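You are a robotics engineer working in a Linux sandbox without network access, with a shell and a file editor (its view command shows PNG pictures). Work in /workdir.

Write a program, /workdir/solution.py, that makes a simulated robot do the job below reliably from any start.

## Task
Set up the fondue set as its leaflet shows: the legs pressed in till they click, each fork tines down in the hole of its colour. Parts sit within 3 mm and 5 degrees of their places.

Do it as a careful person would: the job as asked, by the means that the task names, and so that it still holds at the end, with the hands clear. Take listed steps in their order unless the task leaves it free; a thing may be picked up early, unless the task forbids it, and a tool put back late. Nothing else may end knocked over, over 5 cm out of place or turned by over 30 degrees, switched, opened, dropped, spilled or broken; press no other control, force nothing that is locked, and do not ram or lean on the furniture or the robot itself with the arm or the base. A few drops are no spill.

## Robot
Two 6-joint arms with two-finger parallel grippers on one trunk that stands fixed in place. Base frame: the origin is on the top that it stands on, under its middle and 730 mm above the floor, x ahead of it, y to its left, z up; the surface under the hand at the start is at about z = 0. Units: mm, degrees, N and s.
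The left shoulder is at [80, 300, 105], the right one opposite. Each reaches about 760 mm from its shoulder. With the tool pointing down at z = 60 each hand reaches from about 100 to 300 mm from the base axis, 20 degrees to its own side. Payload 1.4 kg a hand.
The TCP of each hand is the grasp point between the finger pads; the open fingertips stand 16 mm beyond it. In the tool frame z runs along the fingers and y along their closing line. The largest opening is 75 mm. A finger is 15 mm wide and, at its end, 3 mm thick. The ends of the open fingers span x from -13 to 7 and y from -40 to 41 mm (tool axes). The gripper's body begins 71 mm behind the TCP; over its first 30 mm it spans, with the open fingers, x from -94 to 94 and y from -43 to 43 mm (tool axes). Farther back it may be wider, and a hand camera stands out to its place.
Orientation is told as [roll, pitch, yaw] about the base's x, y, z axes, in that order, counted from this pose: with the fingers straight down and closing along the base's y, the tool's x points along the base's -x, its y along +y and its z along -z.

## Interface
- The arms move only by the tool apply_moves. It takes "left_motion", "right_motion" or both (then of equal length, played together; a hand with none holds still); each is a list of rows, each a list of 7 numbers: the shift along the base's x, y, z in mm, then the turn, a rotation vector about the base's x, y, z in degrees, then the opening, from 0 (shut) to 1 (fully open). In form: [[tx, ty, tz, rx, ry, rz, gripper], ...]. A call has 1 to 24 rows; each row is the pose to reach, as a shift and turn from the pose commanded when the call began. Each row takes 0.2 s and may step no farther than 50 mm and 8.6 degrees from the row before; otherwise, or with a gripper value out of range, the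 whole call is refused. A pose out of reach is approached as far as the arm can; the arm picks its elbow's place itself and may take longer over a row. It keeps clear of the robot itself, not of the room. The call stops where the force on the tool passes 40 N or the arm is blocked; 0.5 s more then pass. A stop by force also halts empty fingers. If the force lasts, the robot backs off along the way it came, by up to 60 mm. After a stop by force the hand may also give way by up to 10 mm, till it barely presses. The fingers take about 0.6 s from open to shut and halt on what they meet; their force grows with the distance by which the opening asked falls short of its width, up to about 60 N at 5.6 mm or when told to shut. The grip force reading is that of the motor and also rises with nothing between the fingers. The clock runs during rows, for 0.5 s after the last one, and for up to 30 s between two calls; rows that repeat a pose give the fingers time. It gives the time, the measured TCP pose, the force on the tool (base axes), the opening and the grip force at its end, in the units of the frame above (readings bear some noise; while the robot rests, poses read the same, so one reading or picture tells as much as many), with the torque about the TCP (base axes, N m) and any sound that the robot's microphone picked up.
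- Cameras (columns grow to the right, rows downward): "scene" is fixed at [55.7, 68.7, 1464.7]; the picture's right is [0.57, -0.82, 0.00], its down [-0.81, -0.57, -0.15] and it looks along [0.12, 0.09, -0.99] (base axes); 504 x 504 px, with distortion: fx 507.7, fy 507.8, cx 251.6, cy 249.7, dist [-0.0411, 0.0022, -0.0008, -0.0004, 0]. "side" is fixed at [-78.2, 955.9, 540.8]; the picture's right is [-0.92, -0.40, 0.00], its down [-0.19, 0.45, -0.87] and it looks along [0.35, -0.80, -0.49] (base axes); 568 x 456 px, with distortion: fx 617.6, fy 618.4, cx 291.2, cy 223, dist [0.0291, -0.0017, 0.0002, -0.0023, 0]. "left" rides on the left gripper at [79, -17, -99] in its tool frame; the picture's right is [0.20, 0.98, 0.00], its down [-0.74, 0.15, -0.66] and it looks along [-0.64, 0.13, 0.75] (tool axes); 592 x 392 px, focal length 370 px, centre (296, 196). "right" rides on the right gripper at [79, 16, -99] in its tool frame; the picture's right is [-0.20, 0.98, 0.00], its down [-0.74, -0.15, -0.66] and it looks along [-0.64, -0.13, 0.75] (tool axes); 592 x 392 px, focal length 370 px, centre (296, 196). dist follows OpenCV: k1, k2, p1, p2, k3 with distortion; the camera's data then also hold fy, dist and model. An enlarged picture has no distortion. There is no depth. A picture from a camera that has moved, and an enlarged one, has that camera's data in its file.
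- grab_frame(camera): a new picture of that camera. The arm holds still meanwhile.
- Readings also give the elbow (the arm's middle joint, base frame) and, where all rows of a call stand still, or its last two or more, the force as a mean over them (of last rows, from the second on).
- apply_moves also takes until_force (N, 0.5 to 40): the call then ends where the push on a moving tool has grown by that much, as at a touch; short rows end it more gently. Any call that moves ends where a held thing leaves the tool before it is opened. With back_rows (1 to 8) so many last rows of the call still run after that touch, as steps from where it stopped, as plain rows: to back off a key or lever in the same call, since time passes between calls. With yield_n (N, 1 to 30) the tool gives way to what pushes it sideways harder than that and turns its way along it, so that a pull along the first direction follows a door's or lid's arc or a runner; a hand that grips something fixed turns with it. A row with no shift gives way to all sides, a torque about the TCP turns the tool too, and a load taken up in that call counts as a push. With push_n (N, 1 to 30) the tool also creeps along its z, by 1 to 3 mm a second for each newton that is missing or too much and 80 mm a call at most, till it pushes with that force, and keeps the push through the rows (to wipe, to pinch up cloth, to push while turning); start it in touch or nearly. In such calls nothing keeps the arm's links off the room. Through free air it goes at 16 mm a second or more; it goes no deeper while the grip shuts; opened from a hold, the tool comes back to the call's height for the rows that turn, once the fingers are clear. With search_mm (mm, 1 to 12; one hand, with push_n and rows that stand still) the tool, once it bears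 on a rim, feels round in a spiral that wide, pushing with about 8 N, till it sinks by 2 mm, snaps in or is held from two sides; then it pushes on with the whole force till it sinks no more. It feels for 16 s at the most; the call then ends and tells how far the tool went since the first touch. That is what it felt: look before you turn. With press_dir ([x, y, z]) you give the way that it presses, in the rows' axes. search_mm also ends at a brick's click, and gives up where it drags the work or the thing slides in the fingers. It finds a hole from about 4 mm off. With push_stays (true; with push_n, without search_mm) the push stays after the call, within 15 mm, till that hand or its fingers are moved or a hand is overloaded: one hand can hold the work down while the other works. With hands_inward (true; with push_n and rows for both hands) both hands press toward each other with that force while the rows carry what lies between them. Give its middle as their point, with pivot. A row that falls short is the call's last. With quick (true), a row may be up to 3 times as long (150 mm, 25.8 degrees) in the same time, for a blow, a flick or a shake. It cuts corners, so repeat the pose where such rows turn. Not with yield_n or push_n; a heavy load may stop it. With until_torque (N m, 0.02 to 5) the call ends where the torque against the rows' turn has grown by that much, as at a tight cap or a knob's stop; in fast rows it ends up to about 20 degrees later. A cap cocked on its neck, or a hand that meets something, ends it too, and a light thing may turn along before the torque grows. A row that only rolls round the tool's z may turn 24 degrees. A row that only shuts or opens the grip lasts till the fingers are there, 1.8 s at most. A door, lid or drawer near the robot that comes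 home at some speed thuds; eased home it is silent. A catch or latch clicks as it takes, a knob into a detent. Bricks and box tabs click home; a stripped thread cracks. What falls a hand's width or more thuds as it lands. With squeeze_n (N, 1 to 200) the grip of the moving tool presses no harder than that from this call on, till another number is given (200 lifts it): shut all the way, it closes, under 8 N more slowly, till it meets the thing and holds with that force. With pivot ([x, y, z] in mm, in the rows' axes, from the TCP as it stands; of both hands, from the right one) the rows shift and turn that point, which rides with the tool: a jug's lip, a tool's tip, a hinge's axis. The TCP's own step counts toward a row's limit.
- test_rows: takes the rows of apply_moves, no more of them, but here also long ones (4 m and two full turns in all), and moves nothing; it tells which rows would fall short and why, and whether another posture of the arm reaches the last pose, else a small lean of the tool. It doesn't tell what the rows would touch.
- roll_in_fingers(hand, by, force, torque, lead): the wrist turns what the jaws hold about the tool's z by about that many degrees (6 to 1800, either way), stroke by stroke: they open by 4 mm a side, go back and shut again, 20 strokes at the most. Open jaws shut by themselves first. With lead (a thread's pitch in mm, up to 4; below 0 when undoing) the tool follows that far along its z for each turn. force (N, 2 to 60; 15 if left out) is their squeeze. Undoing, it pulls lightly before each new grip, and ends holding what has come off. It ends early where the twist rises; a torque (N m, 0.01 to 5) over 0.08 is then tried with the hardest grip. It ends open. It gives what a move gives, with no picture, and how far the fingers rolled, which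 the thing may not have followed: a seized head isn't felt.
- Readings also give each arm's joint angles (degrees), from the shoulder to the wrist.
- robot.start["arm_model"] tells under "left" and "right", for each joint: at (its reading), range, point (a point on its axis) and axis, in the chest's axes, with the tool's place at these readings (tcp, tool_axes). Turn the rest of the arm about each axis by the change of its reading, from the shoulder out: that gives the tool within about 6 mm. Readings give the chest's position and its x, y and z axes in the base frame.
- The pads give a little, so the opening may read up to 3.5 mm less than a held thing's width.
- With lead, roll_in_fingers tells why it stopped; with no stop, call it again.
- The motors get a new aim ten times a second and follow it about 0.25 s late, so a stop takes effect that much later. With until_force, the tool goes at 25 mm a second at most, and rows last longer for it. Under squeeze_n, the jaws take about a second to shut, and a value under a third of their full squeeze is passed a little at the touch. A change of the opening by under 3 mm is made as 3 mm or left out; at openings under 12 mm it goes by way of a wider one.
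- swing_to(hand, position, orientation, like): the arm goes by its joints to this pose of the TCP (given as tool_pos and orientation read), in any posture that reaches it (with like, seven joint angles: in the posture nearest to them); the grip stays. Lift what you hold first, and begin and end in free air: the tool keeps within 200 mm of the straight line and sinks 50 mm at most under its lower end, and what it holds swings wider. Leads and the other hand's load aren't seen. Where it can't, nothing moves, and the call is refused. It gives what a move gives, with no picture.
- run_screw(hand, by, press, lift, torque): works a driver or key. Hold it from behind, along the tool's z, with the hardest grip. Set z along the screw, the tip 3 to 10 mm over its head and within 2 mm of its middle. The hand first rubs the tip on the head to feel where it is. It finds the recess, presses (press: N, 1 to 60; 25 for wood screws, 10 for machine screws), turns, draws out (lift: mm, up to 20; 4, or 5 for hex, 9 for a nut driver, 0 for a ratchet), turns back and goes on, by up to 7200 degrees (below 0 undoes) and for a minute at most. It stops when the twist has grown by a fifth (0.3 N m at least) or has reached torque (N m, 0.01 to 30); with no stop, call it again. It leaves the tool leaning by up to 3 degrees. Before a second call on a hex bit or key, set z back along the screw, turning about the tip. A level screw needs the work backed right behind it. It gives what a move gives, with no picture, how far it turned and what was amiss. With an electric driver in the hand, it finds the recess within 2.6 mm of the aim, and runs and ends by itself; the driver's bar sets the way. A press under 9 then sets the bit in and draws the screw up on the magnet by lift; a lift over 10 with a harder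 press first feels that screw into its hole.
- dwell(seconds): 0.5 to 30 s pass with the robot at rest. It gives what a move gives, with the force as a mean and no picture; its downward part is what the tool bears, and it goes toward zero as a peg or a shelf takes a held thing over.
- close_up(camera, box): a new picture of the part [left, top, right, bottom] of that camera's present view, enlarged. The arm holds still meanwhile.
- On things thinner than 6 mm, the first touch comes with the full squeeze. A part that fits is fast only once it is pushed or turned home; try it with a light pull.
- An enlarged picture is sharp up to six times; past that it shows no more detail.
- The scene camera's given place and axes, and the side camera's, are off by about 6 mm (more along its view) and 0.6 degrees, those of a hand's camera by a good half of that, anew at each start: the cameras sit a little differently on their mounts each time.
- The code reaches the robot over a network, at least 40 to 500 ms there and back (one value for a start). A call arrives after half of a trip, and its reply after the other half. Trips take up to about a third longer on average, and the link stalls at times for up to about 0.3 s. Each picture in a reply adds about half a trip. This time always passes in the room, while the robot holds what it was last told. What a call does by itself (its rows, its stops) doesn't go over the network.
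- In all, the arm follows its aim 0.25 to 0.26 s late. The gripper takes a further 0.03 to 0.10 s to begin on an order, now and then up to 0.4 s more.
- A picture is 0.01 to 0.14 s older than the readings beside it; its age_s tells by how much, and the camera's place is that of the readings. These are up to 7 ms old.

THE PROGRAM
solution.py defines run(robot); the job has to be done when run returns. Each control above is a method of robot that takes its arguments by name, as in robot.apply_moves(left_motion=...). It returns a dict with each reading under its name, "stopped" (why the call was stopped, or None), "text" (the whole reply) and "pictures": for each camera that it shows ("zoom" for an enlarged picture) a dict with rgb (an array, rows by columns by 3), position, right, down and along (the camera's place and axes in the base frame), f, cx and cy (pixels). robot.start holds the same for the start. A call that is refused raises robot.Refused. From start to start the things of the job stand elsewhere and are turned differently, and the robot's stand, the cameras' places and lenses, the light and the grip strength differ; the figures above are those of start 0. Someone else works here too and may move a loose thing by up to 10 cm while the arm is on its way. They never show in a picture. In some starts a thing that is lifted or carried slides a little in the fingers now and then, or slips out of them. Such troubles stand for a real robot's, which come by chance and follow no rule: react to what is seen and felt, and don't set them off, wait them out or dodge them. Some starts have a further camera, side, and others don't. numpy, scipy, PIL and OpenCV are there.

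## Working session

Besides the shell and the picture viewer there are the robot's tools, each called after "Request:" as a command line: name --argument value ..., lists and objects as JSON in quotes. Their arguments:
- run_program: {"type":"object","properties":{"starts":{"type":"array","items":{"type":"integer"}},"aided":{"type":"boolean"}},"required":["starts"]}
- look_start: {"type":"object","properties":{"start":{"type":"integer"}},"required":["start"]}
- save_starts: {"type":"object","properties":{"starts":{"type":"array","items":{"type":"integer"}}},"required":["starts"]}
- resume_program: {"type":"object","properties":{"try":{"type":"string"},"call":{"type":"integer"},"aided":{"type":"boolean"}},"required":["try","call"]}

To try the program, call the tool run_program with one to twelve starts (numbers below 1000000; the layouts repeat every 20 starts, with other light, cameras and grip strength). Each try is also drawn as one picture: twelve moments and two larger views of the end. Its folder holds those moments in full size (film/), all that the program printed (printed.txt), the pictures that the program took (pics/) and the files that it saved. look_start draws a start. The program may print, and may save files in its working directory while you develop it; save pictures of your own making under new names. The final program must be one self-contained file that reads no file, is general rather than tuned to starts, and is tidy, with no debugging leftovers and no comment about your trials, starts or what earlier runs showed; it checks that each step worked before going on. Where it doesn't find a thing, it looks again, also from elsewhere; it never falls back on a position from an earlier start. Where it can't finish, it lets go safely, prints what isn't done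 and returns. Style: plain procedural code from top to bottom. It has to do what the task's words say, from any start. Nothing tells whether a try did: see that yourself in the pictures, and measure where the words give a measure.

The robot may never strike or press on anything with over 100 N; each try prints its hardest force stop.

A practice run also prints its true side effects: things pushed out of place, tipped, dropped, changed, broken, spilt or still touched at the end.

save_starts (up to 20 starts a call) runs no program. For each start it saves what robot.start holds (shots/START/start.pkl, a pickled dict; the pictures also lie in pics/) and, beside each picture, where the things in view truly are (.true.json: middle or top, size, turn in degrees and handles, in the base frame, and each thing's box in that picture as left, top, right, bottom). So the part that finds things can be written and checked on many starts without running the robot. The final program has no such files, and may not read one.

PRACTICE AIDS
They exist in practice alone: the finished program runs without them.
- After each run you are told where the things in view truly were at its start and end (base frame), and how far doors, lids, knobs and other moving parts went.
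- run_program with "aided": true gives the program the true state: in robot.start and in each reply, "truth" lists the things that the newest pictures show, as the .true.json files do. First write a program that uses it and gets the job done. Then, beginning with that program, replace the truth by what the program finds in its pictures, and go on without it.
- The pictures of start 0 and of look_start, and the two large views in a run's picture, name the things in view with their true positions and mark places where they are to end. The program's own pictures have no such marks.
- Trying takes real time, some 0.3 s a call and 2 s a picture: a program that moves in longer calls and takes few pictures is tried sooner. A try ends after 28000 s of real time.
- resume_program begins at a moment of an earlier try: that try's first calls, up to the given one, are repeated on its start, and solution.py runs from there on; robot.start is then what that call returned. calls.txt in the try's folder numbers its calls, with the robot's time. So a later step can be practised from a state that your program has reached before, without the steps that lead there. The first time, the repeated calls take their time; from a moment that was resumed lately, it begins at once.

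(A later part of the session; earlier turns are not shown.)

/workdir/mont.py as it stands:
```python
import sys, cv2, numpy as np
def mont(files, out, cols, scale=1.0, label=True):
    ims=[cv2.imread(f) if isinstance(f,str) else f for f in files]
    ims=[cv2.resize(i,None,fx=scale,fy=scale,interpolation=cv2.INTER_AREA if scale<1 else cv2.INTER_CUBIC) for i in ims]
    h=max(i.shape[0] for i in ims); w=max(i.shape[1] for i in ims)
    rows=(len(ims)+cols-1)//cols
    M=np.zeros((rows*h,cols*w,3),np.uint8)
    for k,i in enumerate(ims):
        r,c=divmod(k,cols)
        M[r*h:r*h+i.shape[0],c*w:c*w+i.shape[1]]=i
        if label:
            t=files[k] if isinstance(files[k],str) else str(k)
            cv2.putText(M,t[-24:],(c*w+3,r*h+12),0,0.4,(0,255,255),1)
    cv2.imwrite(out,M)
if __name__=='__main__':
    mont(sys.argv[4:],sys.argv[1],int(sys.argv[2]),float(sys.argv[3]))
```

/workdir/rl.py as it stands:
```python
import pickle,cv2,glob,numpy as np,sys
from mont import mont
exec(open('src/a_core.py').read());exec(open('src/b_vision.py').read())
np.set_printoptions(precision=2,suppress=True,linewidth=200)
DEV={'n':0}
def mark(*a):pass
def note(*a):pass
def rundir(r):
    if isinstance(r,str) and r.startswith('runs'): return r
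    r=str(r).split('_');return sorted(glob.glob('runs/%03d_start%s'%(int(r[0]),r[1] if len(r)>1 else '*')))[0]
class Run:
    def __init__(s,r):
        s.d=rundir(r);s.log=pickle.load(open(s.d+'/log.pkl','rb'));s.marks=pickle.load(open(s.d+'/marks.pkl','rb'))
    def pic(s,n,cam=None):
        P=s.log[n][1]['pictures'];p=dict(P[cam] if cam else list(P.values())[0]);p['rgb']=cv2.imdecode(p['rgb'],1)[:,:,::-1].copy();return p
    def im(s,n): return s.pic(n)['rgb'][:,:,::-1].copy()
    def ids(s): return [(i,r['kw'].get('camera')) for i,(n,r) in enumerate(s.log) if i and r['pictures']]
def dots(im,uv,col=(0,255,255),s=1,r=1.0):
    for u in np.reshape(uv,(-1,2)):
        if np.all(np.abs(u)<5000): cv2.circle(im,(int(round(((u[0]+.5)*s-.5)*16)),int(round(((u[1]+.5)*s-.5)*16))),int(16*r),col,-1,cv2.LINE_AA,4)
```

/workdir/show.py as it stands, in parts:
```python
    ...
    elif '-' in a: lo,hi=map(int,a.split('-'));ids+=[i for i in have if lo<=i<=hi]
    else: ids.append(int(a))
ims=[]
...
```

```bash
cd /workdir; cat > nt.sh <<'E'
#!/bin/bash
# nt.sh run_start from to [grep -v pattern]
f=$(ls -d runs/$(printf %03d ${1%_*})_start${1#*_})/notes.txt
awk -v a=$2 -v b=$3 '{n=$1; gsub(/[][]/,"",n); if(n+0>=a && n+0<=b && $1 ~ /^\[/) print}' $f | grep -Ev "${4:-route}" | sed 's/  */ /g; s/\[ /[/g; s/ \]/]/g' | cut -c1-${W:-190}
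E
chmod +x nt.sh; grep -n "FAILED\|in place" runs/012_start5/notes.txt | head -12 | cut -c1-150;  ./nt.sh 12_5 172 215
```

```text
51:[42] in place? cup [-125.66   76.41  -15.78] [ 0.73 -3.7   0.02]
85:[66] in place? cup [-0.86 -0.31 -2.25] [-0.47 -1.34 -0.01]
92:[71] in place? tin [-162.79  -21.52  -18.95] [-2.98 -0.75 -0.02]
128:[96] in place? tin [0.55 0.15 0.17] [ 0.3  -0.06  0.  ]
135:[101] in place? lid [-213.08 -102.06  -38.26] [-0.27  0.48  0.  ]
148:[110] FAILED lid the lid slipped out of the fingers
163:[128] in place? leg 1 [-256.02  166.01  -14.67] [-0.16  0.62  0.  ]
201:[155] in place? leg 1 [ 1.28  0.43 -0.28] [ 0.64 -0.11  0.  ]
208:[160] in place? leg 2 [-169.66  168.04  -14.23] [ 0.83  1.13 -0.01]
230:[175] FAILED leg 2 the leg 2 doesn't go in
243:[183] FAILED leg 2 the leg 2 doesn't go in
256:[191] FAILED leg 2 the leg 2 doesn't go in
[172] held leg 2 0.42 [-0.45 -0.01 0.36 -0.2 -0.45 0.] or 0.64 0.56 [-1.28 0.14 0.97 -0.7 -1.67 -0.04]
[172] base 0.85 [-1.67 1.47 -0.85 -0.02 -0.01 0.17]
[173] play left 3 259.30 at [346.47 365.86 119.78] lag [0.23 0.37 -0.34] F [1.7, -0.7, 0.3] w 14.50 51.10 
[173] bring 17 [-0.25 0.63 16.67 0.16 0.08 0.13]
[175] play left 4 260.80 at [346.2 365.78 115.2] lag [-0.03 0.3 5.06] F [4.8, 0.9, 14.6] w 14.50 50.90 
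[175] bring 7 [0. 0.47 12.1 0.24 -0.2 0.13]
[175] FAILED leg 2 the leg 2 doesn't go in
[176] play left 4 262.10 at [346.21 366.73 134.58] lag [0.01 0.95 -0.6] F [-6.7, -1.5, -3.2] w 14.50 50.70 
[177] play left 9 264.60 at [348.51 362.82 139.53] lag [-1.02 0.37 -0.46] F [5.9, 1.6, 1.5] w 14.50 51.20 
[178] held leg 2 0.61 [0.19 0.09 -0.2 -0.04 0.21 -0.02] or 0.72 0.61 [0.29 0.06 -0.3 0.02 0.32 -0.02]
[179] play left 5 266.60 at [349.37 362.66 126.53] lag [-0.35 0.13 0.74] F [2.3, 0.9, 1.2] w 14.50 50.80 
[179] bring 22 [-0.32 -0.04 22.74 -0.08 -0.02 -0.22]
[180] held leg 2 0.56 [0.01 -0.02 -0. 0.03 0.1 0.] or 0.70 0.56 [-0.09 0. 0.14 0.08 0.35 0.]
[180] base 0.75 [-1.65 0.59 -0.45 -0.02 -0.02 0.1]
[181] play left 3 268.10 at [348.49 362.67 120.52] lag [0.56 -0.47 0.22] F [3.9, 0.8, 0.7] w 14.50 50.80 
[181] bring 17 [0.42 -0.63 17.2 -0.2 0.16 0.08]
[183] play left 4 269.60 at [347.92 362.39 115.25] lag [0.01 -0.74 4.92] F [4.6, 1.9, 12.6] w 14.50 51.20 
[183] bring 7 [0.5 -1.03 11.94 -0.22 -0.28 0.09]
[183] FAILED leg 2 the leg 2 doesn't go in
[184] play left 7 271.50 at [348.92 361.46 160.57] lag [1.01 -0.93 0.3] F [-4.2, -0.4, -3.4] w 14.50 51.20 
[185] play left 2 272.50 at [349.51 361.71 139.64] lag [-0.21 -0.83 -0.15] F [6.2, 2.9, 1.4] w 14.50 50.60 
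[186] held leg 2 0.61 [-0.07 0. 0.04 -0. -0.02 -0.] or 0.69 0.61 [-0.22 0.03 0.22 0.04 0.18 -0.01]
[187] play left 5 274.40 at [349.86 362.56 126.24] lag [0.2 0.07 0.4] F [2.1, 0.0, 0.6] w 14.50 51.10 
[187] bring 22 [0.19 0.17 22.41 0.05 -0.01 0.18]
[188] held leg 2 0.56 [0.05 0.01 -0.01 -0.02 0.18 -0.] or 0.70 0.58 [-0.37 0.08 0.5 0.1 0.81 -0.03]
[188] base 0.74 [-1.76 0.67 -0.18 -0.01 -0.02 0.09]
[189] play left 3 276.00 at [348.49 363.27 120.22] lag [0.66 0.1 -0.39] F [3.1, 0.7, -0.4] w 14.50 50.80 
[189] bring 17 [0.3 0.04 16.59 -0.13 0.25 0.18]
[191] play left 4 277.40 at [347.81 363.69 115.36] lag [0. 0.52 4.71] F [3.8, 1.0, 11.0] w 14.50 51.30 
[191] bring 7 [0.49 0.6 11.74 0.07 -0.44 -0.21]
[191] FAILED leg 2 the leg 2 doesn't go in
[192] play left 7 279.40 at [348.52 364.07 160.47] lag [0.71 0.37 0.1] F [0.5, 0.0, -1.0] w 14.50 50.80 
[192] GAVE UP leg 2 no stopovers
[193] truth [('stand leg', [185.0, 580.0, 60.0], 0), ('stand leg', [349.0, 360.0, 134.0], 6), ('stand leg', [438.0, 315.0, 76.0], 0)]
[194] play left 9 281.90 at [348.69 264.33 138.88] lag [0.16 1.23 -0.96] F [3.8, -0.3, 1.2] w 14.50 50.90 
[195] held leg 2 0.56 [-0.2 0.1 -0.02 0.1 -0.3 -0.01] or 0.61 0.56 [-0.31 0.1 0.94 -0.04 -0.92 -0.02]
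[196] play left 5 283.80 at [347.83 262.72 127.45] lag [-0.53 -0.18 1.63] F [-0.7, 0.0, 1.3] w 14.50 51.00 
[196] bring 22 [-0.15 -0.46 23.64 0.03 -0.1 -0.1]
[197] held leg 2 0.50 [-0.1 0.05 0.12 -0.02 -0.21 -0.01] or 0.58 0.51 [-1.18 0.06 -0.26 -0.07 0.33 -0.02]
[197] base 0.91 [-1.63 -0.72 -0.65 -0.02 0.02 -0.07]
[198] play left 3 285.40 at [346.26 262.72 120.03] lag [-0.37 0.51 -0.29] F [0.4, -0.7, 0.6] w 14.50 51.20 
[198] bring 17 [-0.6 0.31 16.71 0.12 -0.01 0.06]
[200] play left 4 286.80 at [345.38 262.01 115.44] lag [-1.22 -0.17 5.11] F [4.3, 1.4, 15.0] w 14.50 50.80 
[200] bring 7 [-0.57 -0.64 12.13 0.25 -0.19 -0.04]
[200] FAILED leg 3 the leg 2 doesn't go in
[201] play left 7 288.80 at [346.49 261.74 159.05] lag [1.1 -0.28 -1.4] F [0.9, 0.5, -0.9] w 14.50 51.00 
[202] play left 3 290.00 at [348.34 263.05 141.06] lag [-0.31 0.66 1.14] F [4.5, -0.1, 1.6] w 14.50 51.70 
[203] held leg 2 0.61 [-0.3 -0.09 0.32 -0.15 -0.04 0.01] or 0.78 0.44 [-0.41 -0.28 2.31 1.48 8.6 0.03]
[204] play left 5 291.90 at [348.21 262.59 125.68] lag [-0.15 0.24 -0.58] F [-5.9, -1.3, -2.2] w 14.50 51.00 
[204] bring 22 [-0.45 0.17 21.4 0.03 0.15 -0.11]
[205] held leg 2 0.50 [0.05 0.08 -0.01 0.01 -0.02 -0.01] or 0.68 0.51 [-0.52 -0.06 0.84 -0.06 0.92 0.02]
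[205] base 0.92 [-1.91 0.41 -0.64 -0.15 0.04 0.23]
[206] play left 3 293.50 at [346.65 263.4 121.] lag [-0.17 0.51 0.19] F [2.3, -0.5, 0.9] w 14.50 51.10 
[206] bring 17 [-0.35 -0.02 17.18 -0.26 -0.03 0.09]
[208] play left 4 294.90 at [347.08 262.71 115.32] lag [0.27 -0.17 4.49] F [5.2, 0.0, 12.6] w 14.50 51.20 
[208] bring 7 [0.79 -0.18 11.52 -0.1 -0.35 -0.01]
[208] FAILED leg 3 the leg 2 doesn't go in
[209] play left 7 296.90 at [346.18 263.22 160.52] lag [-0.9 0.51 0.2] F [-2.5, 0.5, -1.7] w 14.50 50.50 
[210] play left 2 297.90 at [348.47 263.29 141.23] lag [0. 0.96 0.92] F [2.0, -0.5, 1.8] w 14.50 51.20 
[211] held leg 2 0.64 [-0.09 -0.05 0.04 -0.09 -0.06 0.01] or 0.74 0.50 [-0.01 -0.19 1.65 1.72 8.59 0.]
[212] play left 5 299.80 at [349.1 260.78 126.19] lag [0.77 -1.51 -0.12] F [0.9, 0.5, 1.5] w 14.50 51.00 
[212] bring 22 [1.3 -0.56 21.89 0.29 0.09 -0.1]
[213] held leg 2 0.58 [0.19 -0.01 -0.14 0.07 0.12 0.] or 0.67 0.58 [0.37 -0.05 -0.38 0.02 -0.21 0.02]
[213] base 0.91 [-1.47 -0.73 -0.45 -0.05 0. -0.03]
[214] play left 3 301.40 at [346.73 261.17 120.06] lag [-0.28 -0.6 -0.68] F [3.7, -0.4, -0.4] w 14.50 51.20 
[214] bring 17 [-0.32 -0.58 16.29 0.08 0.29 0.06]
```

```bash
cd /workdir; ./nt.sh 12_5 126 171 "route|play left.*w (75|34|26)" | cut -c1-170; python3 show.py 12_5 4 0.7 140 141 142 144 148 162 164 167 170 172 174 182
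```

```text
[127] play left 17 196.60 at [196.63 468.34 151.37] lag [-0. 0.73 0.61] F [0.6, 0.9, 0.3] w 13.90 0.10 
[128] part leg 1 2 0.86 0.61 [-2.58 1.13 1.33 -0.16 0.62 -0.] [181.82 480.97 13.33]
[128] in place? leg 1 [-256.02 166.01 -14.67] [-0.16 0.62 0.]
[128] grasp leg 1 [5, 1] 0.99 0.99
[130] part leg 1 1 0.72 0.49 [0.66 0.13 -0.01 -0.01 -0.01 0.] [182.5 481.09 13.32]
[132] part leg 1 1 0.73 0.37 [-0.42 0.5 -0.02 0.02 0.03 -0.] [182.05 481.61 13.31]
[134] play left 2 206.80 at [181.92 480.39 87.95] lag [-0.12 -0.43 0.6] F [-0.6, 0.7, -0.1] w 14.50 50.80 
[135] play left 8 208.90 at [182.94 480.15 142.46] lag [0.9 -0.66 0.1] F [-2.0, -1.5, -1.8] w 14.50 50.90 
[136] held leg 1 0.77 [-0.71 0.05 0.19 -0.09 -0.56 0.01] or 0.94 0.90 [-2.46 0.32 1.98 0.02 0.38 -0.08]
[137] play left 13 212.50 at [432.49 315.49 142.42] lag [-1.01 0.81 2.29] F [1.1, 0.1, 1.4] w 14.50 51.50 
[138] held leg 1 0.78 [-0.24 0.1 0.27 0.17 -0.05 -0.05] or 0.83 0.77 [-0.51 0.17 0.52 0.19 0.11 -0.09]
[139] play left 5 214.40 at [433.47 314.02 124.09] lag [0.24 -0.57 -2.25] F [3.4, 0.2, 1.1] w 14.50 50.80 
[139] bring 22 [0.58 -0.29 19.74 -0.08 0.02 -0.26]
[140] held leg 1 0.54 [-0.2 0.06 0.16 -0.09 -0.4 0.] or 0.90 0.47 [-1.51 0. 2.52 0.28 4.98 -0.05]
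[140] base 0.94 [0.14 0.09 0.21 0.05 -0.05 -0.08]
[141] play left 2 215.70 at [433.58 314.73 121.79] lag [0.53 0.27 0.05] F [2.9, 0.2, 1.6] w 14.50 51.30 
[141] bring 17 [0.35 0.91 17.1 0.22 -0.18 0.08]
[142] play left 2 216.70 at [433.58 314.83 121.69] lag [0.53 0.37 -0.05] F [0.4, 0.3, 0.9] w 14.50 51.00 
[142] bring 17 [0.28 0.97 17. 0.23 -0.18 0.08]
[143] play left 2 217.60 at [433.18 313.81 121.56] lag [0.13 -0.63 -0.15] F [-3.4, 0.3, -2.6] w 14.50 50.80 
[143] bring 17 [0.36 -0.32 16.83 -0.02 0.15 0.]
[145] play left 4 219.10 at [433.52 314.85 111.67] lag [0.47 0.39 -0.05] F [3.1, 0.5, 1.6] w 14.50 50.30 
[145] bring 7 [-0.13 0.7 6.94 0.06 0.09 0.1]
[146] play left 4 220.40 at [432.95 314.15 103.37] lag [-0.07 -0.28 4.65] F [0.5, -0.2, 10.2] w 14.50 50.50 
[147] play left 2 221.40 at [433.06 314.66 101.69] lag [0.05 0.23 6.95] F [2.9, 0.0, 15.6] w 14.50 51.20 heard: snap
[149] play left 3 222.60 at [433.95 315.47 103.01] lag [0.9 0.8 1.3] F [5.0, -0.5, 4.9] w 14.50 50.90 
[150] play left 2 224.00 at [434.15 315.57 103.42] lag [1.1 0.9 1.7] F [0.1, -0.5, -0.5] w 25.70 0.00 
[151] play left 6 225.70 at [432.78 314.07 143.18] lag [-0.28 -0.59 -0.49] F [-5.5, 0.8, -3.7] w 25.70 0.10 
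[152] play left 2 226.80 at [410.2 312.19 160.26] lag [0.29 -0.97 -0.63] F [2.1, 0.2, -1.3] w 25.70 0.10 
[153] base 0.88 [-0.03 0.42 0.2 -0.03 -0.02 0.04]
[154] play left 20 231.50 at [428.9 332.33 164.13] lag [-0.57 0.84 0.4] F [-3.1, 1.0, -1.6] w 25.70 0.00 
[155] base 0.88 [-0.38 -0.27 -0.79 0.11 -0.16 -0.09]
[155] part leg 1 2 0.60 0.54 [0.57 -0.02 2.43 0.07 0.07 0.] [439.42 315.51 27.72]
[155] in place? leg 1 [1.28 0.43 -0.28] [0.64 -0.11 0.]
[156] truth [('stand leg', [185.0, 580.0, 60.0], 0), ('stand leg', [185.0, 530.0, 60.0], 0), ('stand leg', [438.0, 315.0, 76.0], 0)]
[157] play left 17 236.30 at [158.86 512.57 146.49] lag [1.5 -0.39 0.45] F [2.4, 1.2, 1.8] w 25.70 0.20 
[159] play left 23 241.60 at [178.87 494.54 144.66] lag [-0.98 0.45 0.28] F [-0.6, -2.0, -2.8] w 25.70 0.00 
[160] part leg 2 2 0.86 0.51 [-2.85 2.68 1.76 0.83 1.13 0.] [181.07 533.48 13.78]
[160] in place? leg 2 [-169.66 168.04 -14.23] [0.83 1.13 -0.01]
[160] grasp leg 2 [6, 0] 0.99 0.99
[161] play left 10 245.10 at [182.8 531.73 158.45] lag [0.21 -0.76 0.61] F [-1.7, -2.0, -0.6] w 33.70 0.10 
[162] part leg 2 1 0.68 0.47 [-0.23 -0.41 -0.01 -0.02 -0.03 -0.] [180.87 533.05 13.77]
[163] play left 6 247.10 at [181.98 532.37 128.23] lag [-0.35 0.28 0.42] F [0.5, 2.5, 0.7] w 33.70 0.10 
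[164] part leg 2 1 0.67 0.52 [-0.44 0.15 -0.03 0.02 0.05 0.] [180.39 533.23 13.73]
[165] play left 7 249.40 at [181.89 533.56 88.14] lag [-0. 1.31 0.35] F [0.0, -0.9, 0.5] w 33.70 0.10 
[166] play left 2 250.50 at [182.2 532.76 87.56] lag [0.3 0.51 -0.25] F [0.0, 0.3, 1.7] w 14.50 51.00 
[167] play left 8 252.70 at [182.43 533.13 141.17] lag [0.53 0.87 -1.65] F [-2.1, -3.5, -3.8] w 14.50 50.80 
[168] held leg 2 0.60 [0.03 0.09 0.03 0.57 -0.26 -0.04] or 0.90 0.79 [-1.03 0.27 1.18 0.79 0.28 0.01]
[169] play left 11 255.90 at [349.88 364.48 140.68] lag [-0.73 -0.37 1.78] F [-3.0, -0.3, -1.3] w 14.50 51.00 
[170] held leg 2 0.47 [-0.31 -0.12 0.2 0.48 -0.53 -0.04] or 0.70 0.66 [-1.4 0.24 0.04 -1.17 -5.52 0.05]
[171] play left 5 257.80 at [350.13 365.05 124.25] lag [0.85 0.66 -0.72] F [-4.5, -0.4, -2.3] w 14.50 51.10 
[171] bring 22 [-0.18 1.52 21.29 0.35 0.17 -0.28]Traceback (most recent call last):
  File "/workdir/show.py", line 12, in <module>
    im=cv2.resize(R.im(n),None,fx=sc,fy=sc,interpolation=cv2.INTER_CUBIC if sc>=1 else cv2.INTER_AREA);fits={}
                  ~~~~^^^
  File "/workdir/rl.py", line 16, in im
    def im(s,n): return s.pic(n)['rgb'][:,:,::-1].copy()
                        ~~~~~^^^
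  File "/workdir/rl.py", line 15, in pic
    P=s.log[n][1]['pictures'];p=dict(P[cam] if cam else list(P.values())[0]);p['rgb']=cv2.imdecode(p['rgb'],1)[:,:,::-1].copy();return p
                                                        ~~~~~~~~~~~~~~~~^^^
IndexError: list index out of range
```

```bash
cd /workdir; sed -i 's/    else: ids.append(int(a))/    elif int(a) in have: ids.append(int(a))/' show.py; python3 show.py 12_5 3 0.9 136 140 144 168 170 172 174 180 182
```

```text
[136, 140, 144, 168, 170, 172, 174, 180, 182]
```

View /workdir/v/a.png

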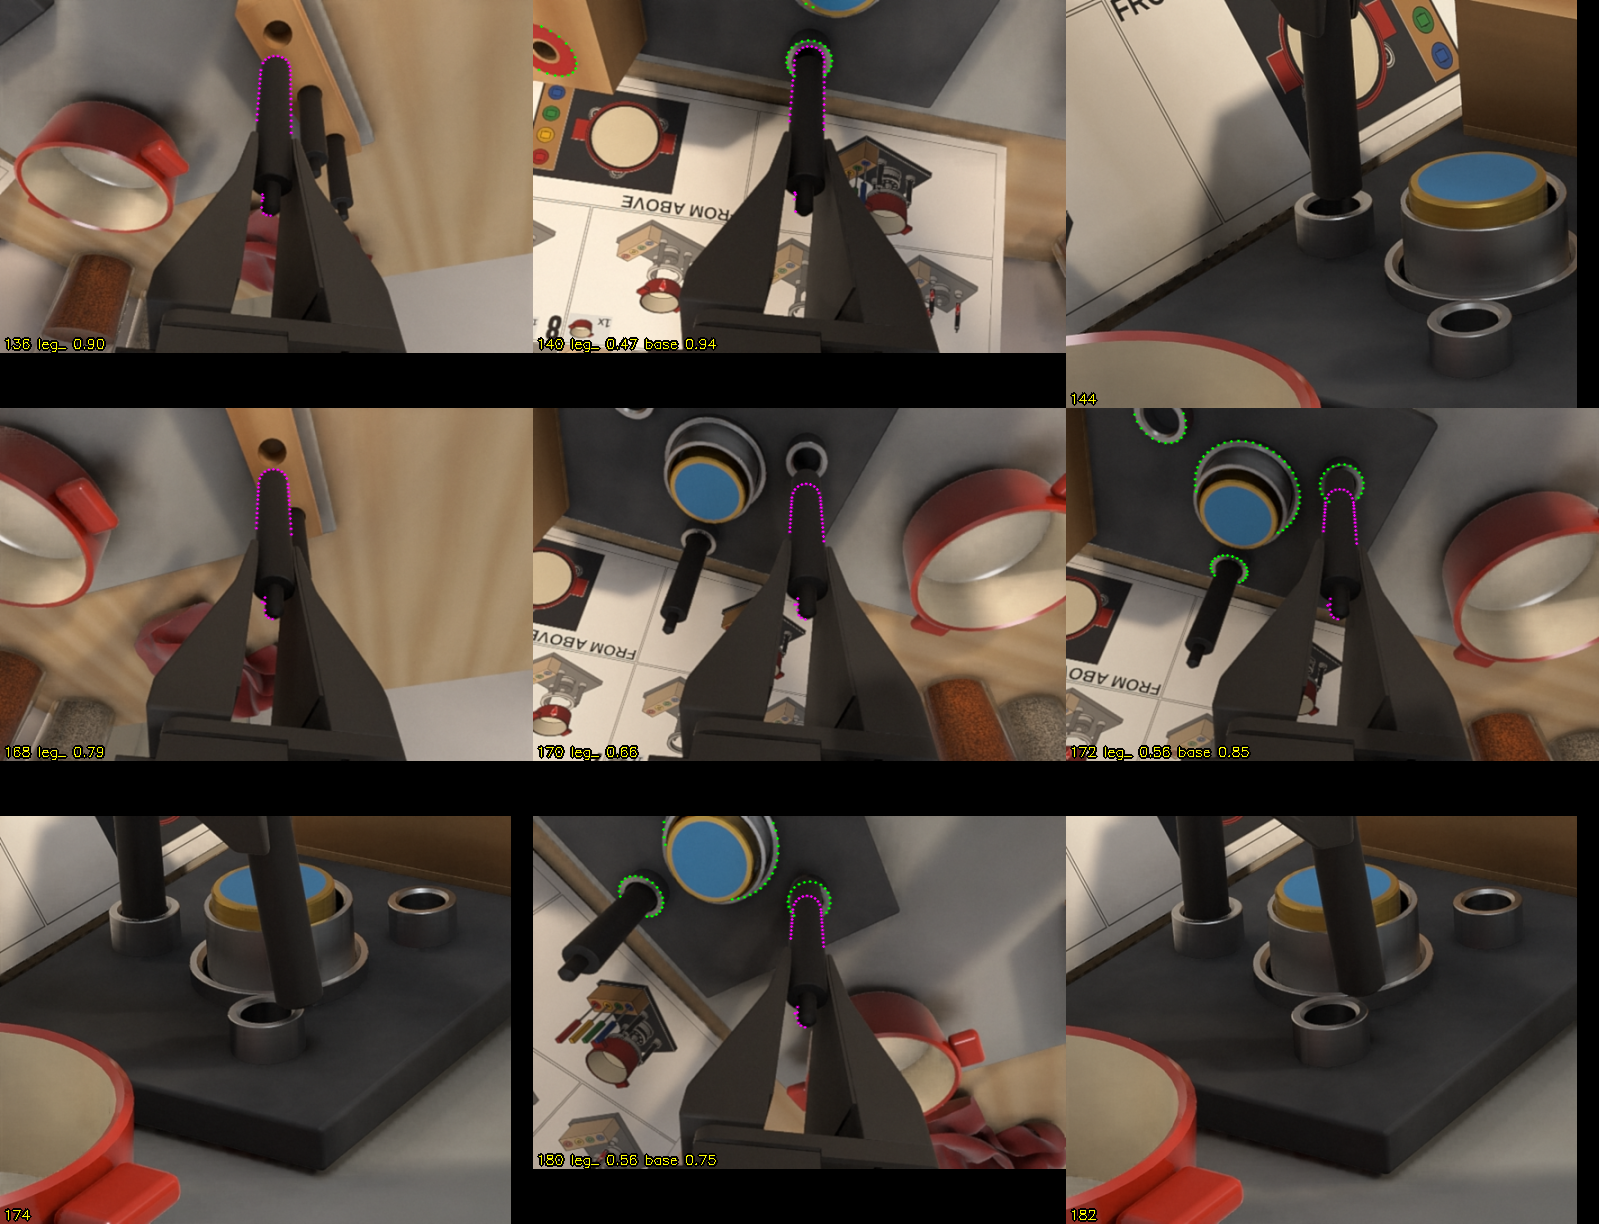

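```bash
cd /workdir; for s in 5 14 1; do echo == $s; ./nt.sh 12_$s 0 160 | grep -E "held (cup|tin|lid)|in place|part (cup|tin|lid)|fit \[" | cut -c1-130; done; ./nt.sh 12_5 102 111; python3 show.py 12_5 3 0.9 plain 99 101 103 105 109 
```

```text
== 5
[18] fit [0.54 0.08 0.62 -1.52 -0.04 -2.39 -1.15 -5.28 2.93 -0.49 -0.01 0. -2.42 -1.28 -2.09 -0.14 0.03 0.08] [0.06 0.18 0.15 0.2 
[38] fit [-0.62 -0.24 0.08 -0.83 -1.6 -0.29 -5.26 1. 0.28 0.12 -0.1 0. -2.71 -2.45 -2.31 -0.07 0.04 0.12] [0.83 1.1 1.28 1.02 1.1 
[42] part cup 2 0.67 0.41 [-3.02 -0.6 1.88 -3.54 -1.3 -0.] [254.52 390.92 11.94]
[42] in place? cup [-125.66 76.41 -15.78] [0.73 -3.7 0.02]
[44] part cup 1 0.71 0.34 [1.16 -0.67 -0.08 0. 0.01 -0.] [255.68 390.25 11.85]
[46] part cup 1 0.62 0.29 [-0.43 -0.01 -0.13 -0.03 0.01 -0.] [255.24 390.23 11.72]
[50] held cup 0.42 [-1.33 0.05 0.77 -0.32 -0.48 0.03] or 0.65 0.43 [-1.03 0.12 1.86 -1.11 -3.88 0.07]
[52] held cup 0.37 [0.02 -0.09 0.31 -0.19 -0.24 0.02] or 0.80 0.49 [0.48 0.11 0.69 -0.48 -2.63 0.01]
[54] held cup 0.55 [0.05 0.03 -0.05 -0.03 0.1 0.] or 0.85 0.52 [0.07 0.02 -0.07 0.02 0.12 0.]
[66] part cup 2 0.86 0.56 [1.63 0.02 -2.08 -1.31 1.05 -0.] [379.02 314.53 25.45]
[66] in place? cup [-0.86 -0.31 -2.25] [-0.47 -1.34 -0.01]
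[71] part tin 2 0.80 0.53 [-2.89 -1.11 2.74 -2.98 -0.75 -0.] [217.45 292.54 12.78]
[71] in place? tin [-162.79 -21.52 -18.95] [-2.98 -0.75 -0.02]
[73] part tin 1 0.80 0.49 [-0.12 0.51 -0.11 -0.02 0. -0.] [217.33 293.04 12.67]
[75] part tin 1 0.80 0.49 [-0.48 -0.07 -0.03 0.01 0. 0.] [216.85 292.98 12.64]
[79] held tin 0.70 [-1.95 0.27 2.87 -0.71 -0.61 0.08] or 0.84 0.94 [-2.47 -0.6 3.19 -2.66 0.14 0.25]
[81] held tin 0.89 [-0.08 -0.13 0.11 -0.33 0.15 0.04] or 0.79 0.88 [-0.09 -0.15 0.12 -0.42 0.17 0.07]
[83] held tin 0.90 [0.08 -0.05 -0.14 -0.08 0.01 0.01] or 0.79 0.88 [0.09 -0.05 -0.16 -0.08 0.02 0.02]
[96] part tin 2 0.85 0.81 [0.92 -0.98 -5.35 0.45 0.03 -0.] [380.58 315.24 31.87]
[96] in place? tin [0.55 0.15 0.17] [0.3 -0.06 0.]
[101] part lid 2 0.93 0.87 [-2.08 -2.06 0.44 0.03 0.55 -0.16] [166.78 212.94 10.44]
[101] in place? lid [-213.08 -102.06 -38.26] [-0.27 0.48 0.]
[103] part lid 1 0.97 0.94 [0.86 0.75 -0.42 -0.08 0.02 0.19] [167.64 213.68 10.02]
[105] part lid 1 0.97 0.98 [-0.23 -0.28 -0.34 -0.04 -0. 0.05] [167.4 213.39 9.68]
[109] held lid 0.97 [0.05 -0.14 0.27 0.29 -0.24 0.17] or 0.98 0.97 [0.06 -0.13 0.27 0.32 -0.26 0.19]
[128] in place? leg 1 [-256.02 166.01 -14.67] [-0.16 0.62 0.]
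[155] in place? leg 1 [1.28 0.43 -0.28] [0.64 -0.11 0.]
[160] in place? leg 2 [-169.66 168.04 -14.23] [0.83 1.13 -0.01]
== 14
[19] fit [0.53 0.24 0.13 -4.69 0.25 2.96 -21.38 -4.99 2.24 -0.03 -0.13 0. -1.84 0.34 -0.75 -0.16 -0.13 -0.04] [0.09 0.04 0.12 0.31
[41] fit [0.47 0.36 -0.4 -2.74 0.4 2.21 -13.26 2.43 -0.52 -0.1 -0.26 -0. 4.46 0.86 4.95 -0.1 0.32 0.13] [0.56 1.39 0.84 0.42 0.19 
[45] part cup 2 0.76 0.43 [-1.39 -0.23 0.41 -3.01 -0.77 -0.] [268.94 283.51 10.45]
[45] in place? cup [-161.17 68.93 -17.27] [-3.01 -0.77 -0.02]
[47] part cup 1 0.77 0.40 [0.46 -0.48 0.05 0.02 0.02 -0.] [269.39 283.04 10.49]
[49] part cup 1 0.70 0.44 [-0.37 -0.13 -0. 0.05 0.01 0.] [269.01 282.93 10.49]
[53] held cup 0.45 [-0.1 0.4 0.07 -0.75 0.35 0.1] or 0.73 0.51 [0.25 0.64 0.65 -0.59 -2.16 0.11]
[55] held cup 0.49 [0. -0.03 -0.06 -0.39 0.28 0.04] or 0.78 0.53 [0.57 0.29 0.24 0.07 -2.21 0.04]
[57] held cup 0.55 [-0. -0.07 0.03 -0.19 -0.07 0.01] or 0.82 0.53 [0.47 0.25 0.39 0.74 -2.52 -0.01]
[69] part cup 2 0.91 0.57 [0.98 -0.28 -1.94 -1.48 1.35 -0.] [429.93 215.02 26.12]
[69] in place? cup [0.1 0.23 -1.59] [-1.73 0.93 0.01]
[74] part tin 2 0.81 0.52 [-3.16 -0.82 1.66 -0.74 0.27 0.] [294.72 199.85 11.66]
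[74] in place? tin [-135.19 -14.92 -20.04] [-0.57 -0.54 -0.]
[76] part tin 1 0.88 0.62 [1.53 0.78 -0.19 0.02 0. -0.] [296.25 200.64 11.47]
[78] part tin 1 0.86 0.63 [0.2 0.43 -0.43 0.03 0.04 -0.] [296.43 201.08 11.04]
[82] held tin 0.96 [-0.98 0.23 1.1 -0.23 0.11 0.01] or 0.82 0.96 [-1.01 0.23 1.14 -0.25 0.11 0.]
[84] held tin 0.91 [0.03 -0. 0.01 -0.08 -0.05 0.01] or 0.79 0.91 [0.03 -0.01 0.02 -0.1 -0.05 0.01]
[86] held tin 0.96 [0.08 -0.04 -0.19 -0.09 0.18 0.01] or 0.79 0.96 [0.08 -0.04 -0.19 -0.08 0.18 0.02]
[99] part tin 2 0.90 0.82 [-0.75 2.23 -6.59 -0.21 0.13 -0.] [428.73 217.56 31.77]
[99] in place? tin [-1.25 2.63 0.07] [-0.19 -0.14 -0.]
[104] part lid 2 0.83 0.53 [-1.74 1.11 8.44 0.15 -13.86 -0.58] [193.85 118.13 7.88]
[104] in place? lid [-239.5 -96.89 -41.23] [2.18 -13.68 0.26]
[106] part lid 1 1.02 0.99 [0.49 -1.28 -0.28 -0.01 0.08 0.19] [194.32 116.86 7.6]
[108] part lid 1 0.96 0.96 [0.15 -0.02 -0.26 -0.02 0.12 0.19] [194.45 116.85 7.33]
[112] held lid 0.93 [-0.09 0.11 0.14 0.17 -0.03 -0.2] or 0.93 0.93 [-0.09 0.13 0.15 0.19 -0.02 -0.21]
[114] held lid 0.84 [0. 0.06 0.03 0.03 -0.06 -0.09] or 0.87 0.82 [0. 0.07 0.04 0.03 -0.06 -0.09]
[116] held lid 0.79 [-0. 0.03 -0.02 0.12 0.08 0.03] or 0.87 0.78 [-0. 0.04 -0.03 0.19 0.11 0.06]
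[128] part lid 2 0.81 0.85 [0.6 1.06 -0.07 -0.14 0.1 0.36] [431.38 215.96 48.1]
[128] in place? lid [1.39 0.99 -0.6] [-0.07 0.13 0.]
[133] in place? leg 1 [-252.82 166.17 -16.57] [0.11 0.04 -0.]
== 1
[18] fit [-0.21 0.15 0.15 1.5 -0.44 -1.41 5.02 -1.7 -4.82 0.15 -0.24 0. 0.15 0.96 3.75 0.22 -0.04 -0.03] [0.04 0.05 0.11 0.17 0.25
[38] fit [0.8 0.28 0.24 3.94 2.79 2.91 14.66 -1.15 -0.32 -0.04 -0.14 0. -0.41 -0.83 8.2 -0.05 0. 0.04] [1.29 1.26 1.1 1.05 0.82 0.
[42] part cup 2 0.74 0.41 [-4.48 0.56 2.66 3.78 3.74 -0.] [286.96 -91.86 12.76]
[42] in place? cup [-142.52 42.61 -14.97] [-3.87 3.65 0.12]
[44] part cup 1 0.76 0.38 [0.68 0.32 0.02 -0.02 0.01 0.] [287.63 -91.54 12.78]
[46] part cup 1 0.65 0.32 [-0.78 0.15 -0.09 -0. 0.02 0.] [286.85 -91.4 12.69]
[50] held cup 0.32 [-0.02 -0.33 1.24 0.4 0.94 -0.02] or 0.67 0.47 [0.78 -0.59 2.27 1.83 -3.7 -0.03]
[52] held cup 0.50 [0.08 -0.02 -0.1 0.17 -0.03 -0.] or 0.78 0.48 [-0.52 -0.11 1.17 0.34 0.53 0.01]
[54] held cup 0.43 [0. 0.08 0.02 -0.08 0.12 0.] or 0.78 0.48 [-0.41 -0.04 0.98 -0.05 0.65 0.01]
[68] part cup 2 0.87 0.46 [2.06 1.59 -2.54 0.97 -3.19 0.] [431.18 -134.33 26.75]
[68] in place? cup [0.77 0.58 -0.96] [2.56 1.64 -0.04]
[73] part tin 2 0.84 0.89 [-2.24 -3.42 0.86 -0.11 0.77 -0.] [145.41 -273.47 0.87]
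[73] in place? tin [-284.35 -138.43 -30.84] [-0.78 -0.04 -0.]
[75] part tin 1 0.75 0.57 [-2.33 1.99 -0.07 0.03 0.03 -0.] [143.07 -271.46 0.8]
[77] part tin 1 0.80 0.67 [-0.53 -0.14 -0.11 0. 0.03 -0.] [142.52 -271.59 0.69]
[81] held tin 0.81 [0.26 -0.32 -1.05 -0.15 0.63 -0.17] or 0.82 0.72 [-0.43 -0.23 0.11 0.63 -1.19 0.08]
[84] held tin 0.71 [-0.08 -0. 0.08 0.01 -0. 0.] or 0.80 0.75 [-0.86 -0.16 0.88 -0.05 -0.09 -0.13]
[86] held tin 0.80 [0.09 0.02 -0.09 0.01 -0.05 0.01] or 0.80 0.77 [-0.76 -0.12 0.75 0.02 -0.02 -0.07]
[98] part tin 2 0.90 0.85 [3.67 1.41 -7.32 0.05 0.08 -0.] [431.71 -134.7 31.61]
[98] in place? tin [1.67 0.28 -0.09] [-0.04 -0.14 -0.]
[103] part lid 2 0.85 0.50 [-5. -0.95 4.56 0.75 1.47 -0.2] [151.61 -349.75 4.57]
[103] in place? lid [-278.03 -214.94 -44.14] [0.62 1.53 -0.01]
[105] part lid 1 0.98 0.54 [1.99 1.32 -0.18 0.03 0.02 0.01] [153.6 -348.43 4.39]
[107] part lid 1 0.96 0.39 [-0.32 0.44 -0.15 0.05 0.02 -0.01] [153.27 -347.98 4.23]
[111] held lid 0.97 [-2.13 -0.25 2.81 -0.44 -0.84 -0.21] or 0.99 0.97 [-2.18 -0.33 2.93 -0.63 -0.83 -0.27]
[114] held lid 0.79 [-0.08 -0.07 0.1 0. 0.16 0.09] or 0.83 0.78 [-0.12 -0.09 0.17 -0.03 0.16 0.08]
[116] held lid 0.77 [-0.14 -0.04 0.2 -0.05 0.12 -0.] or 0.83 0.78 [-0.16 -0.05 0.23 -0.08 0.15 -0.01]
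[128] part lid 2 0.80 0.82 [1.65 0.34 -0.44 0.05 0.48 0.02] [430.2 -135.25 48.26]
[128] in place? lid [0.25 -0.24 -0.44] [0.12 -0.16 0.]
[133] in place? leg 1 [-255.23 167.16 -14.03] [0.3 0.2 -0.]
[159] in place? leg 1 [-1.29 0.42 0.03] [-0.3 1.28 0.]
[102] play left 17 166.90 at [166.75 212.79 105.75] lag [-0.42 -0.1 0.26] F [2.2, -1.8, 1.9] w 34.00 0.10 
[103] part lid 1 0.97 0.94 [0.86 0.75 -0.42 -0.08 0.02 0.19] [167.64 213.68 10.02]
[104] play left 6 169.30 at [168.08 214.83 75.58] lag [-0.03 1.15 0.49] F [-0.7, -1.0, 1.6] w 34.00 0.10 
[105] part lid 1 0.97 0.98 [-0.23 -0.28 -0.34 -0.04 -0. 0.05] [167.4 213.39 9.68]
[106] play left 6 171.60 at [168.28 213.65 44.3] lag [0.42 0.22 -0.45] F [-0.2, -0.4, 1.5] w 34.00 0.00 
[107] play left 2 172.70 at [168.29 213.65 44.] lag [0.42 0.22 -0.75] F [-1.6, 0.3, -0.6] w 14.50 50.50 
[108] play left 7 174.70 at [168.81 213.13 88.5] lag [0.94 -0.3 -1.26] F [0.1, 1.6, -1.6] w 14.50 50.60 
[109] held lid 0.97 [0.05 -0.14 0.27 0.29 -0.24 0.17] or 0.98 0.97 [0.06 -0.13 0.27 0.32 -0.26 0.19]
[110] play left 11 177.70 at [308.18 252.23 162.95] lag [-71.76 -61.46 44.04] F [-0.3, 0.4, -0.9] w 0.00 38.40 heard: thud | stopped in row 7 (left hand): the held thing left the tool; the c
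[110] FAILED lid the lid slipped out of the fingers
[111] play left 2 178.80 at [308.18 252.23 162.95] lag [-0. 0. 0.] F [-0.1, -0.1, -1.0] w 13.90 0.00 
[99, 101, 103, 105, 109]
```

View /workdir/v/a.png

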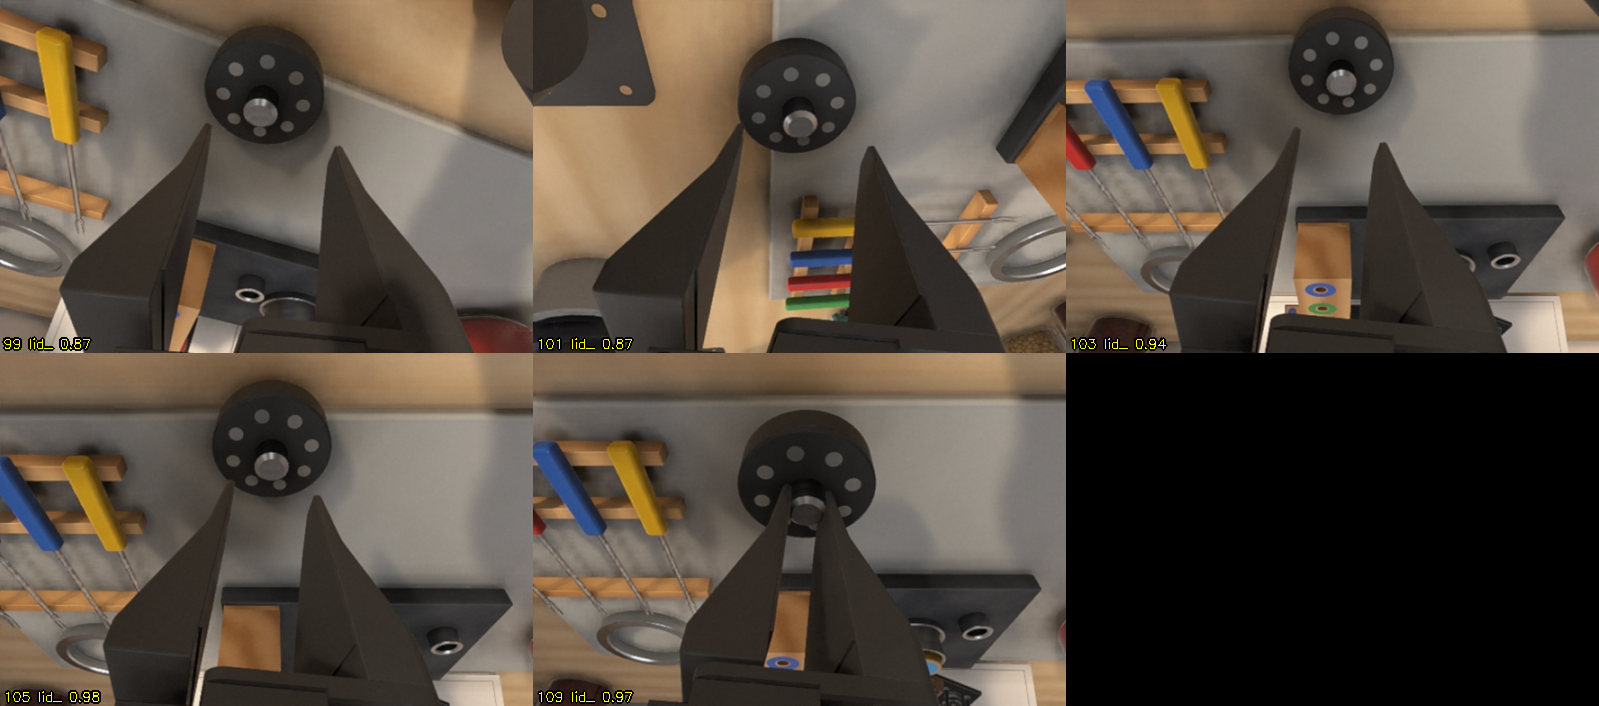

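```bash
cd /workdir; ./nt.sh 12_14 85 96 | cut -c1-130; ./nt.sh 12_1 85 95 | cut -c1-130; python3 show.py 12_14 4 0.68 43 45 49 53 57 67 69 86 ; cp v/a.png v/b.png; python3 show.py 12_14 4 0.68 87-99; python3 -c "
from mont import mont
import cv2,numpy as np
a=cv2.imread('v/b.png');b=cv2.imread('v/a.png');w=max(a.shape[1],b.shape[1]);cv2.imwrite('v/a.png',np.vstack([np.pad(x,((0,0),(0,w-x.shape[1]),(0,0))) for x in(a,b)]))"
```

```text
[85] play left 5 187.40 at [427.87 214.56 102.35] lag [-0.27 -0.52 -0.1] F [2.7, -1.6, 0.0] w 41.20 52.80 
[85] bring 26 [0.16 -0.61 25.87 -0.08 0.11 -0.04]
[86] held tin 0.96 [0.08 -0.04 -0.19 -0.09 0.18 0.01] or 0.79 0.96 [0.08 -0.04 -0.19 -0.08 0.18 0.02]
[86] base 0.79 [0.08 0.2 0.26 -0.03 -0.01 -0.03]
[87] play left 3 190.20 at [428.01 214.34 98.17] lag [-0.3 -0.97 0.58] F [3.9, -1.0, -0.3] w 41.20 53.30 
[87] bring 21 [0.62 -0.77 21.62 0.2 -0.06 -0.02]
[88] play left 2 191.60 at [428.24 215.9 97.35] lag [-0.1 0.53 -0.22] F [-0.4, -0.1, 0.8] w 41.20 52.90 
[88] bring 21 [-0.44 0.32 20.8 0.06 -0.04 0.07]
[90] play left 4 194.10 at [428.29 215.68 88.27] lag [-0.05 0.31 0.68] F [2.6, -0.5, 1.8] w 41.20 53.10 
[90] bring 11 [-0.19 0.25 11.72 0.12 -0.12 0.07]
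[91] play left 4 195.90 at [427.75 215.55 75.45] lag [-0.58 0.19 0.88] F [1.4, -0.1, 0.6] w 41.20 53.00 
[91] bring -2 [-0.49 -0.28 -1.1 0.06 -0.04 0.07]
[93] play left 2 198.20 at [426.96 216.06 75.13] lag [-0.8 0.5 -0.3] F [-2.3, 0.2, -2.2] w 41.20 53.00 
[94] play left 2 199.70 at [427.16 215.96 75.65] lag [-0.6 0.4 0.2] F [-2.1, 1.2, -0.1] w 53.10 0.00 
[95] play left 6 201.90 at [428.32 215.94 118.65] lag [0.57 0.38 1.18] F [-5.8, 0.8, -1.5] w 53.10 0.10 
[96] play left 3 203.60 at [417.12 211.43 114.37] lag [-0.18 -0.23 -0.76] F [7.3, -1.3, 2.5] w 53.10 0.00 
[85] play right 5 151.40 at [427.66 -128.68 101.41] lag [0.13 0.52 0.5] F [-3.5, -2.6, -1.5] w 41.40 56.10 
[85] bring 26 [0.36 0.46 26.5 0.2 0.03 -0.3]
[86] held tin 0.80 [0.09 0.02 -0.09 0.01 -0.05 0.01] or 0.80 0.77 [-0.76 -0.12 0.75 0.02 -0.02 -0.07]
[86] base 0.76 [-2.11 -0.79 -0.09 0.01 -0. -0.11]
[87] play right 3 153.40 at [425.2 -130.06 94.15] lag [-0.27 -0.11 -1.54] F [6.4, 5.6, 0.3] w 41.40 56.10 
[87] bring 21 [-0.32 0.11 19.46 0.05 0.08 0.14]
[89] play right 4 155.10 at [425.15 -130.51 86.23] lag [-0.31 -0.57 0.57] F [-0.9, -0.9, 0.0] w 41.40 56.10 
[89] bring 11 [-0.59 -0.23 11.55 0.02 -0.01 0.07]
[90] play right 4 156.50 at [425.5 -130.28 74.51] lag [0.03 -0.35 1.87] F [0.4, 0.1, 0.8] w 41.40 55.70 
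[90] bring -2 [-0.07 -0.37 -0.17 -0.14 -0.16 0.14]
[92] play right 2 157.80 at [425.81 -130.06 75.6] lag [0.3 0.2 1.1] F [-5.9, -4.5, -0.8] w 41.40 55.90 
[93] play right 2 159.00 at [426.03 -130.24 76.12] lag [0.5 -0. 1.6] F [-2.5, -2.2, -1.8] w 53.40 0.00 
[94] play right 6 160.80 at [425.62 -130.1 116.44] lag [0.08 0.16 -0.11] F [-2.8, -3.3, -1.9] w 53.40 0.10 
[95] play right 7 163.10 at [413.01 -149.19 118.99] lag [-0.51 -1.15 1.41] F [3.2, 2.6, 1.0] w 53.40 0.10 
[43, 45, 49, 53, 57, 67, 69, 86]
[89, 92, 97, 99]
```

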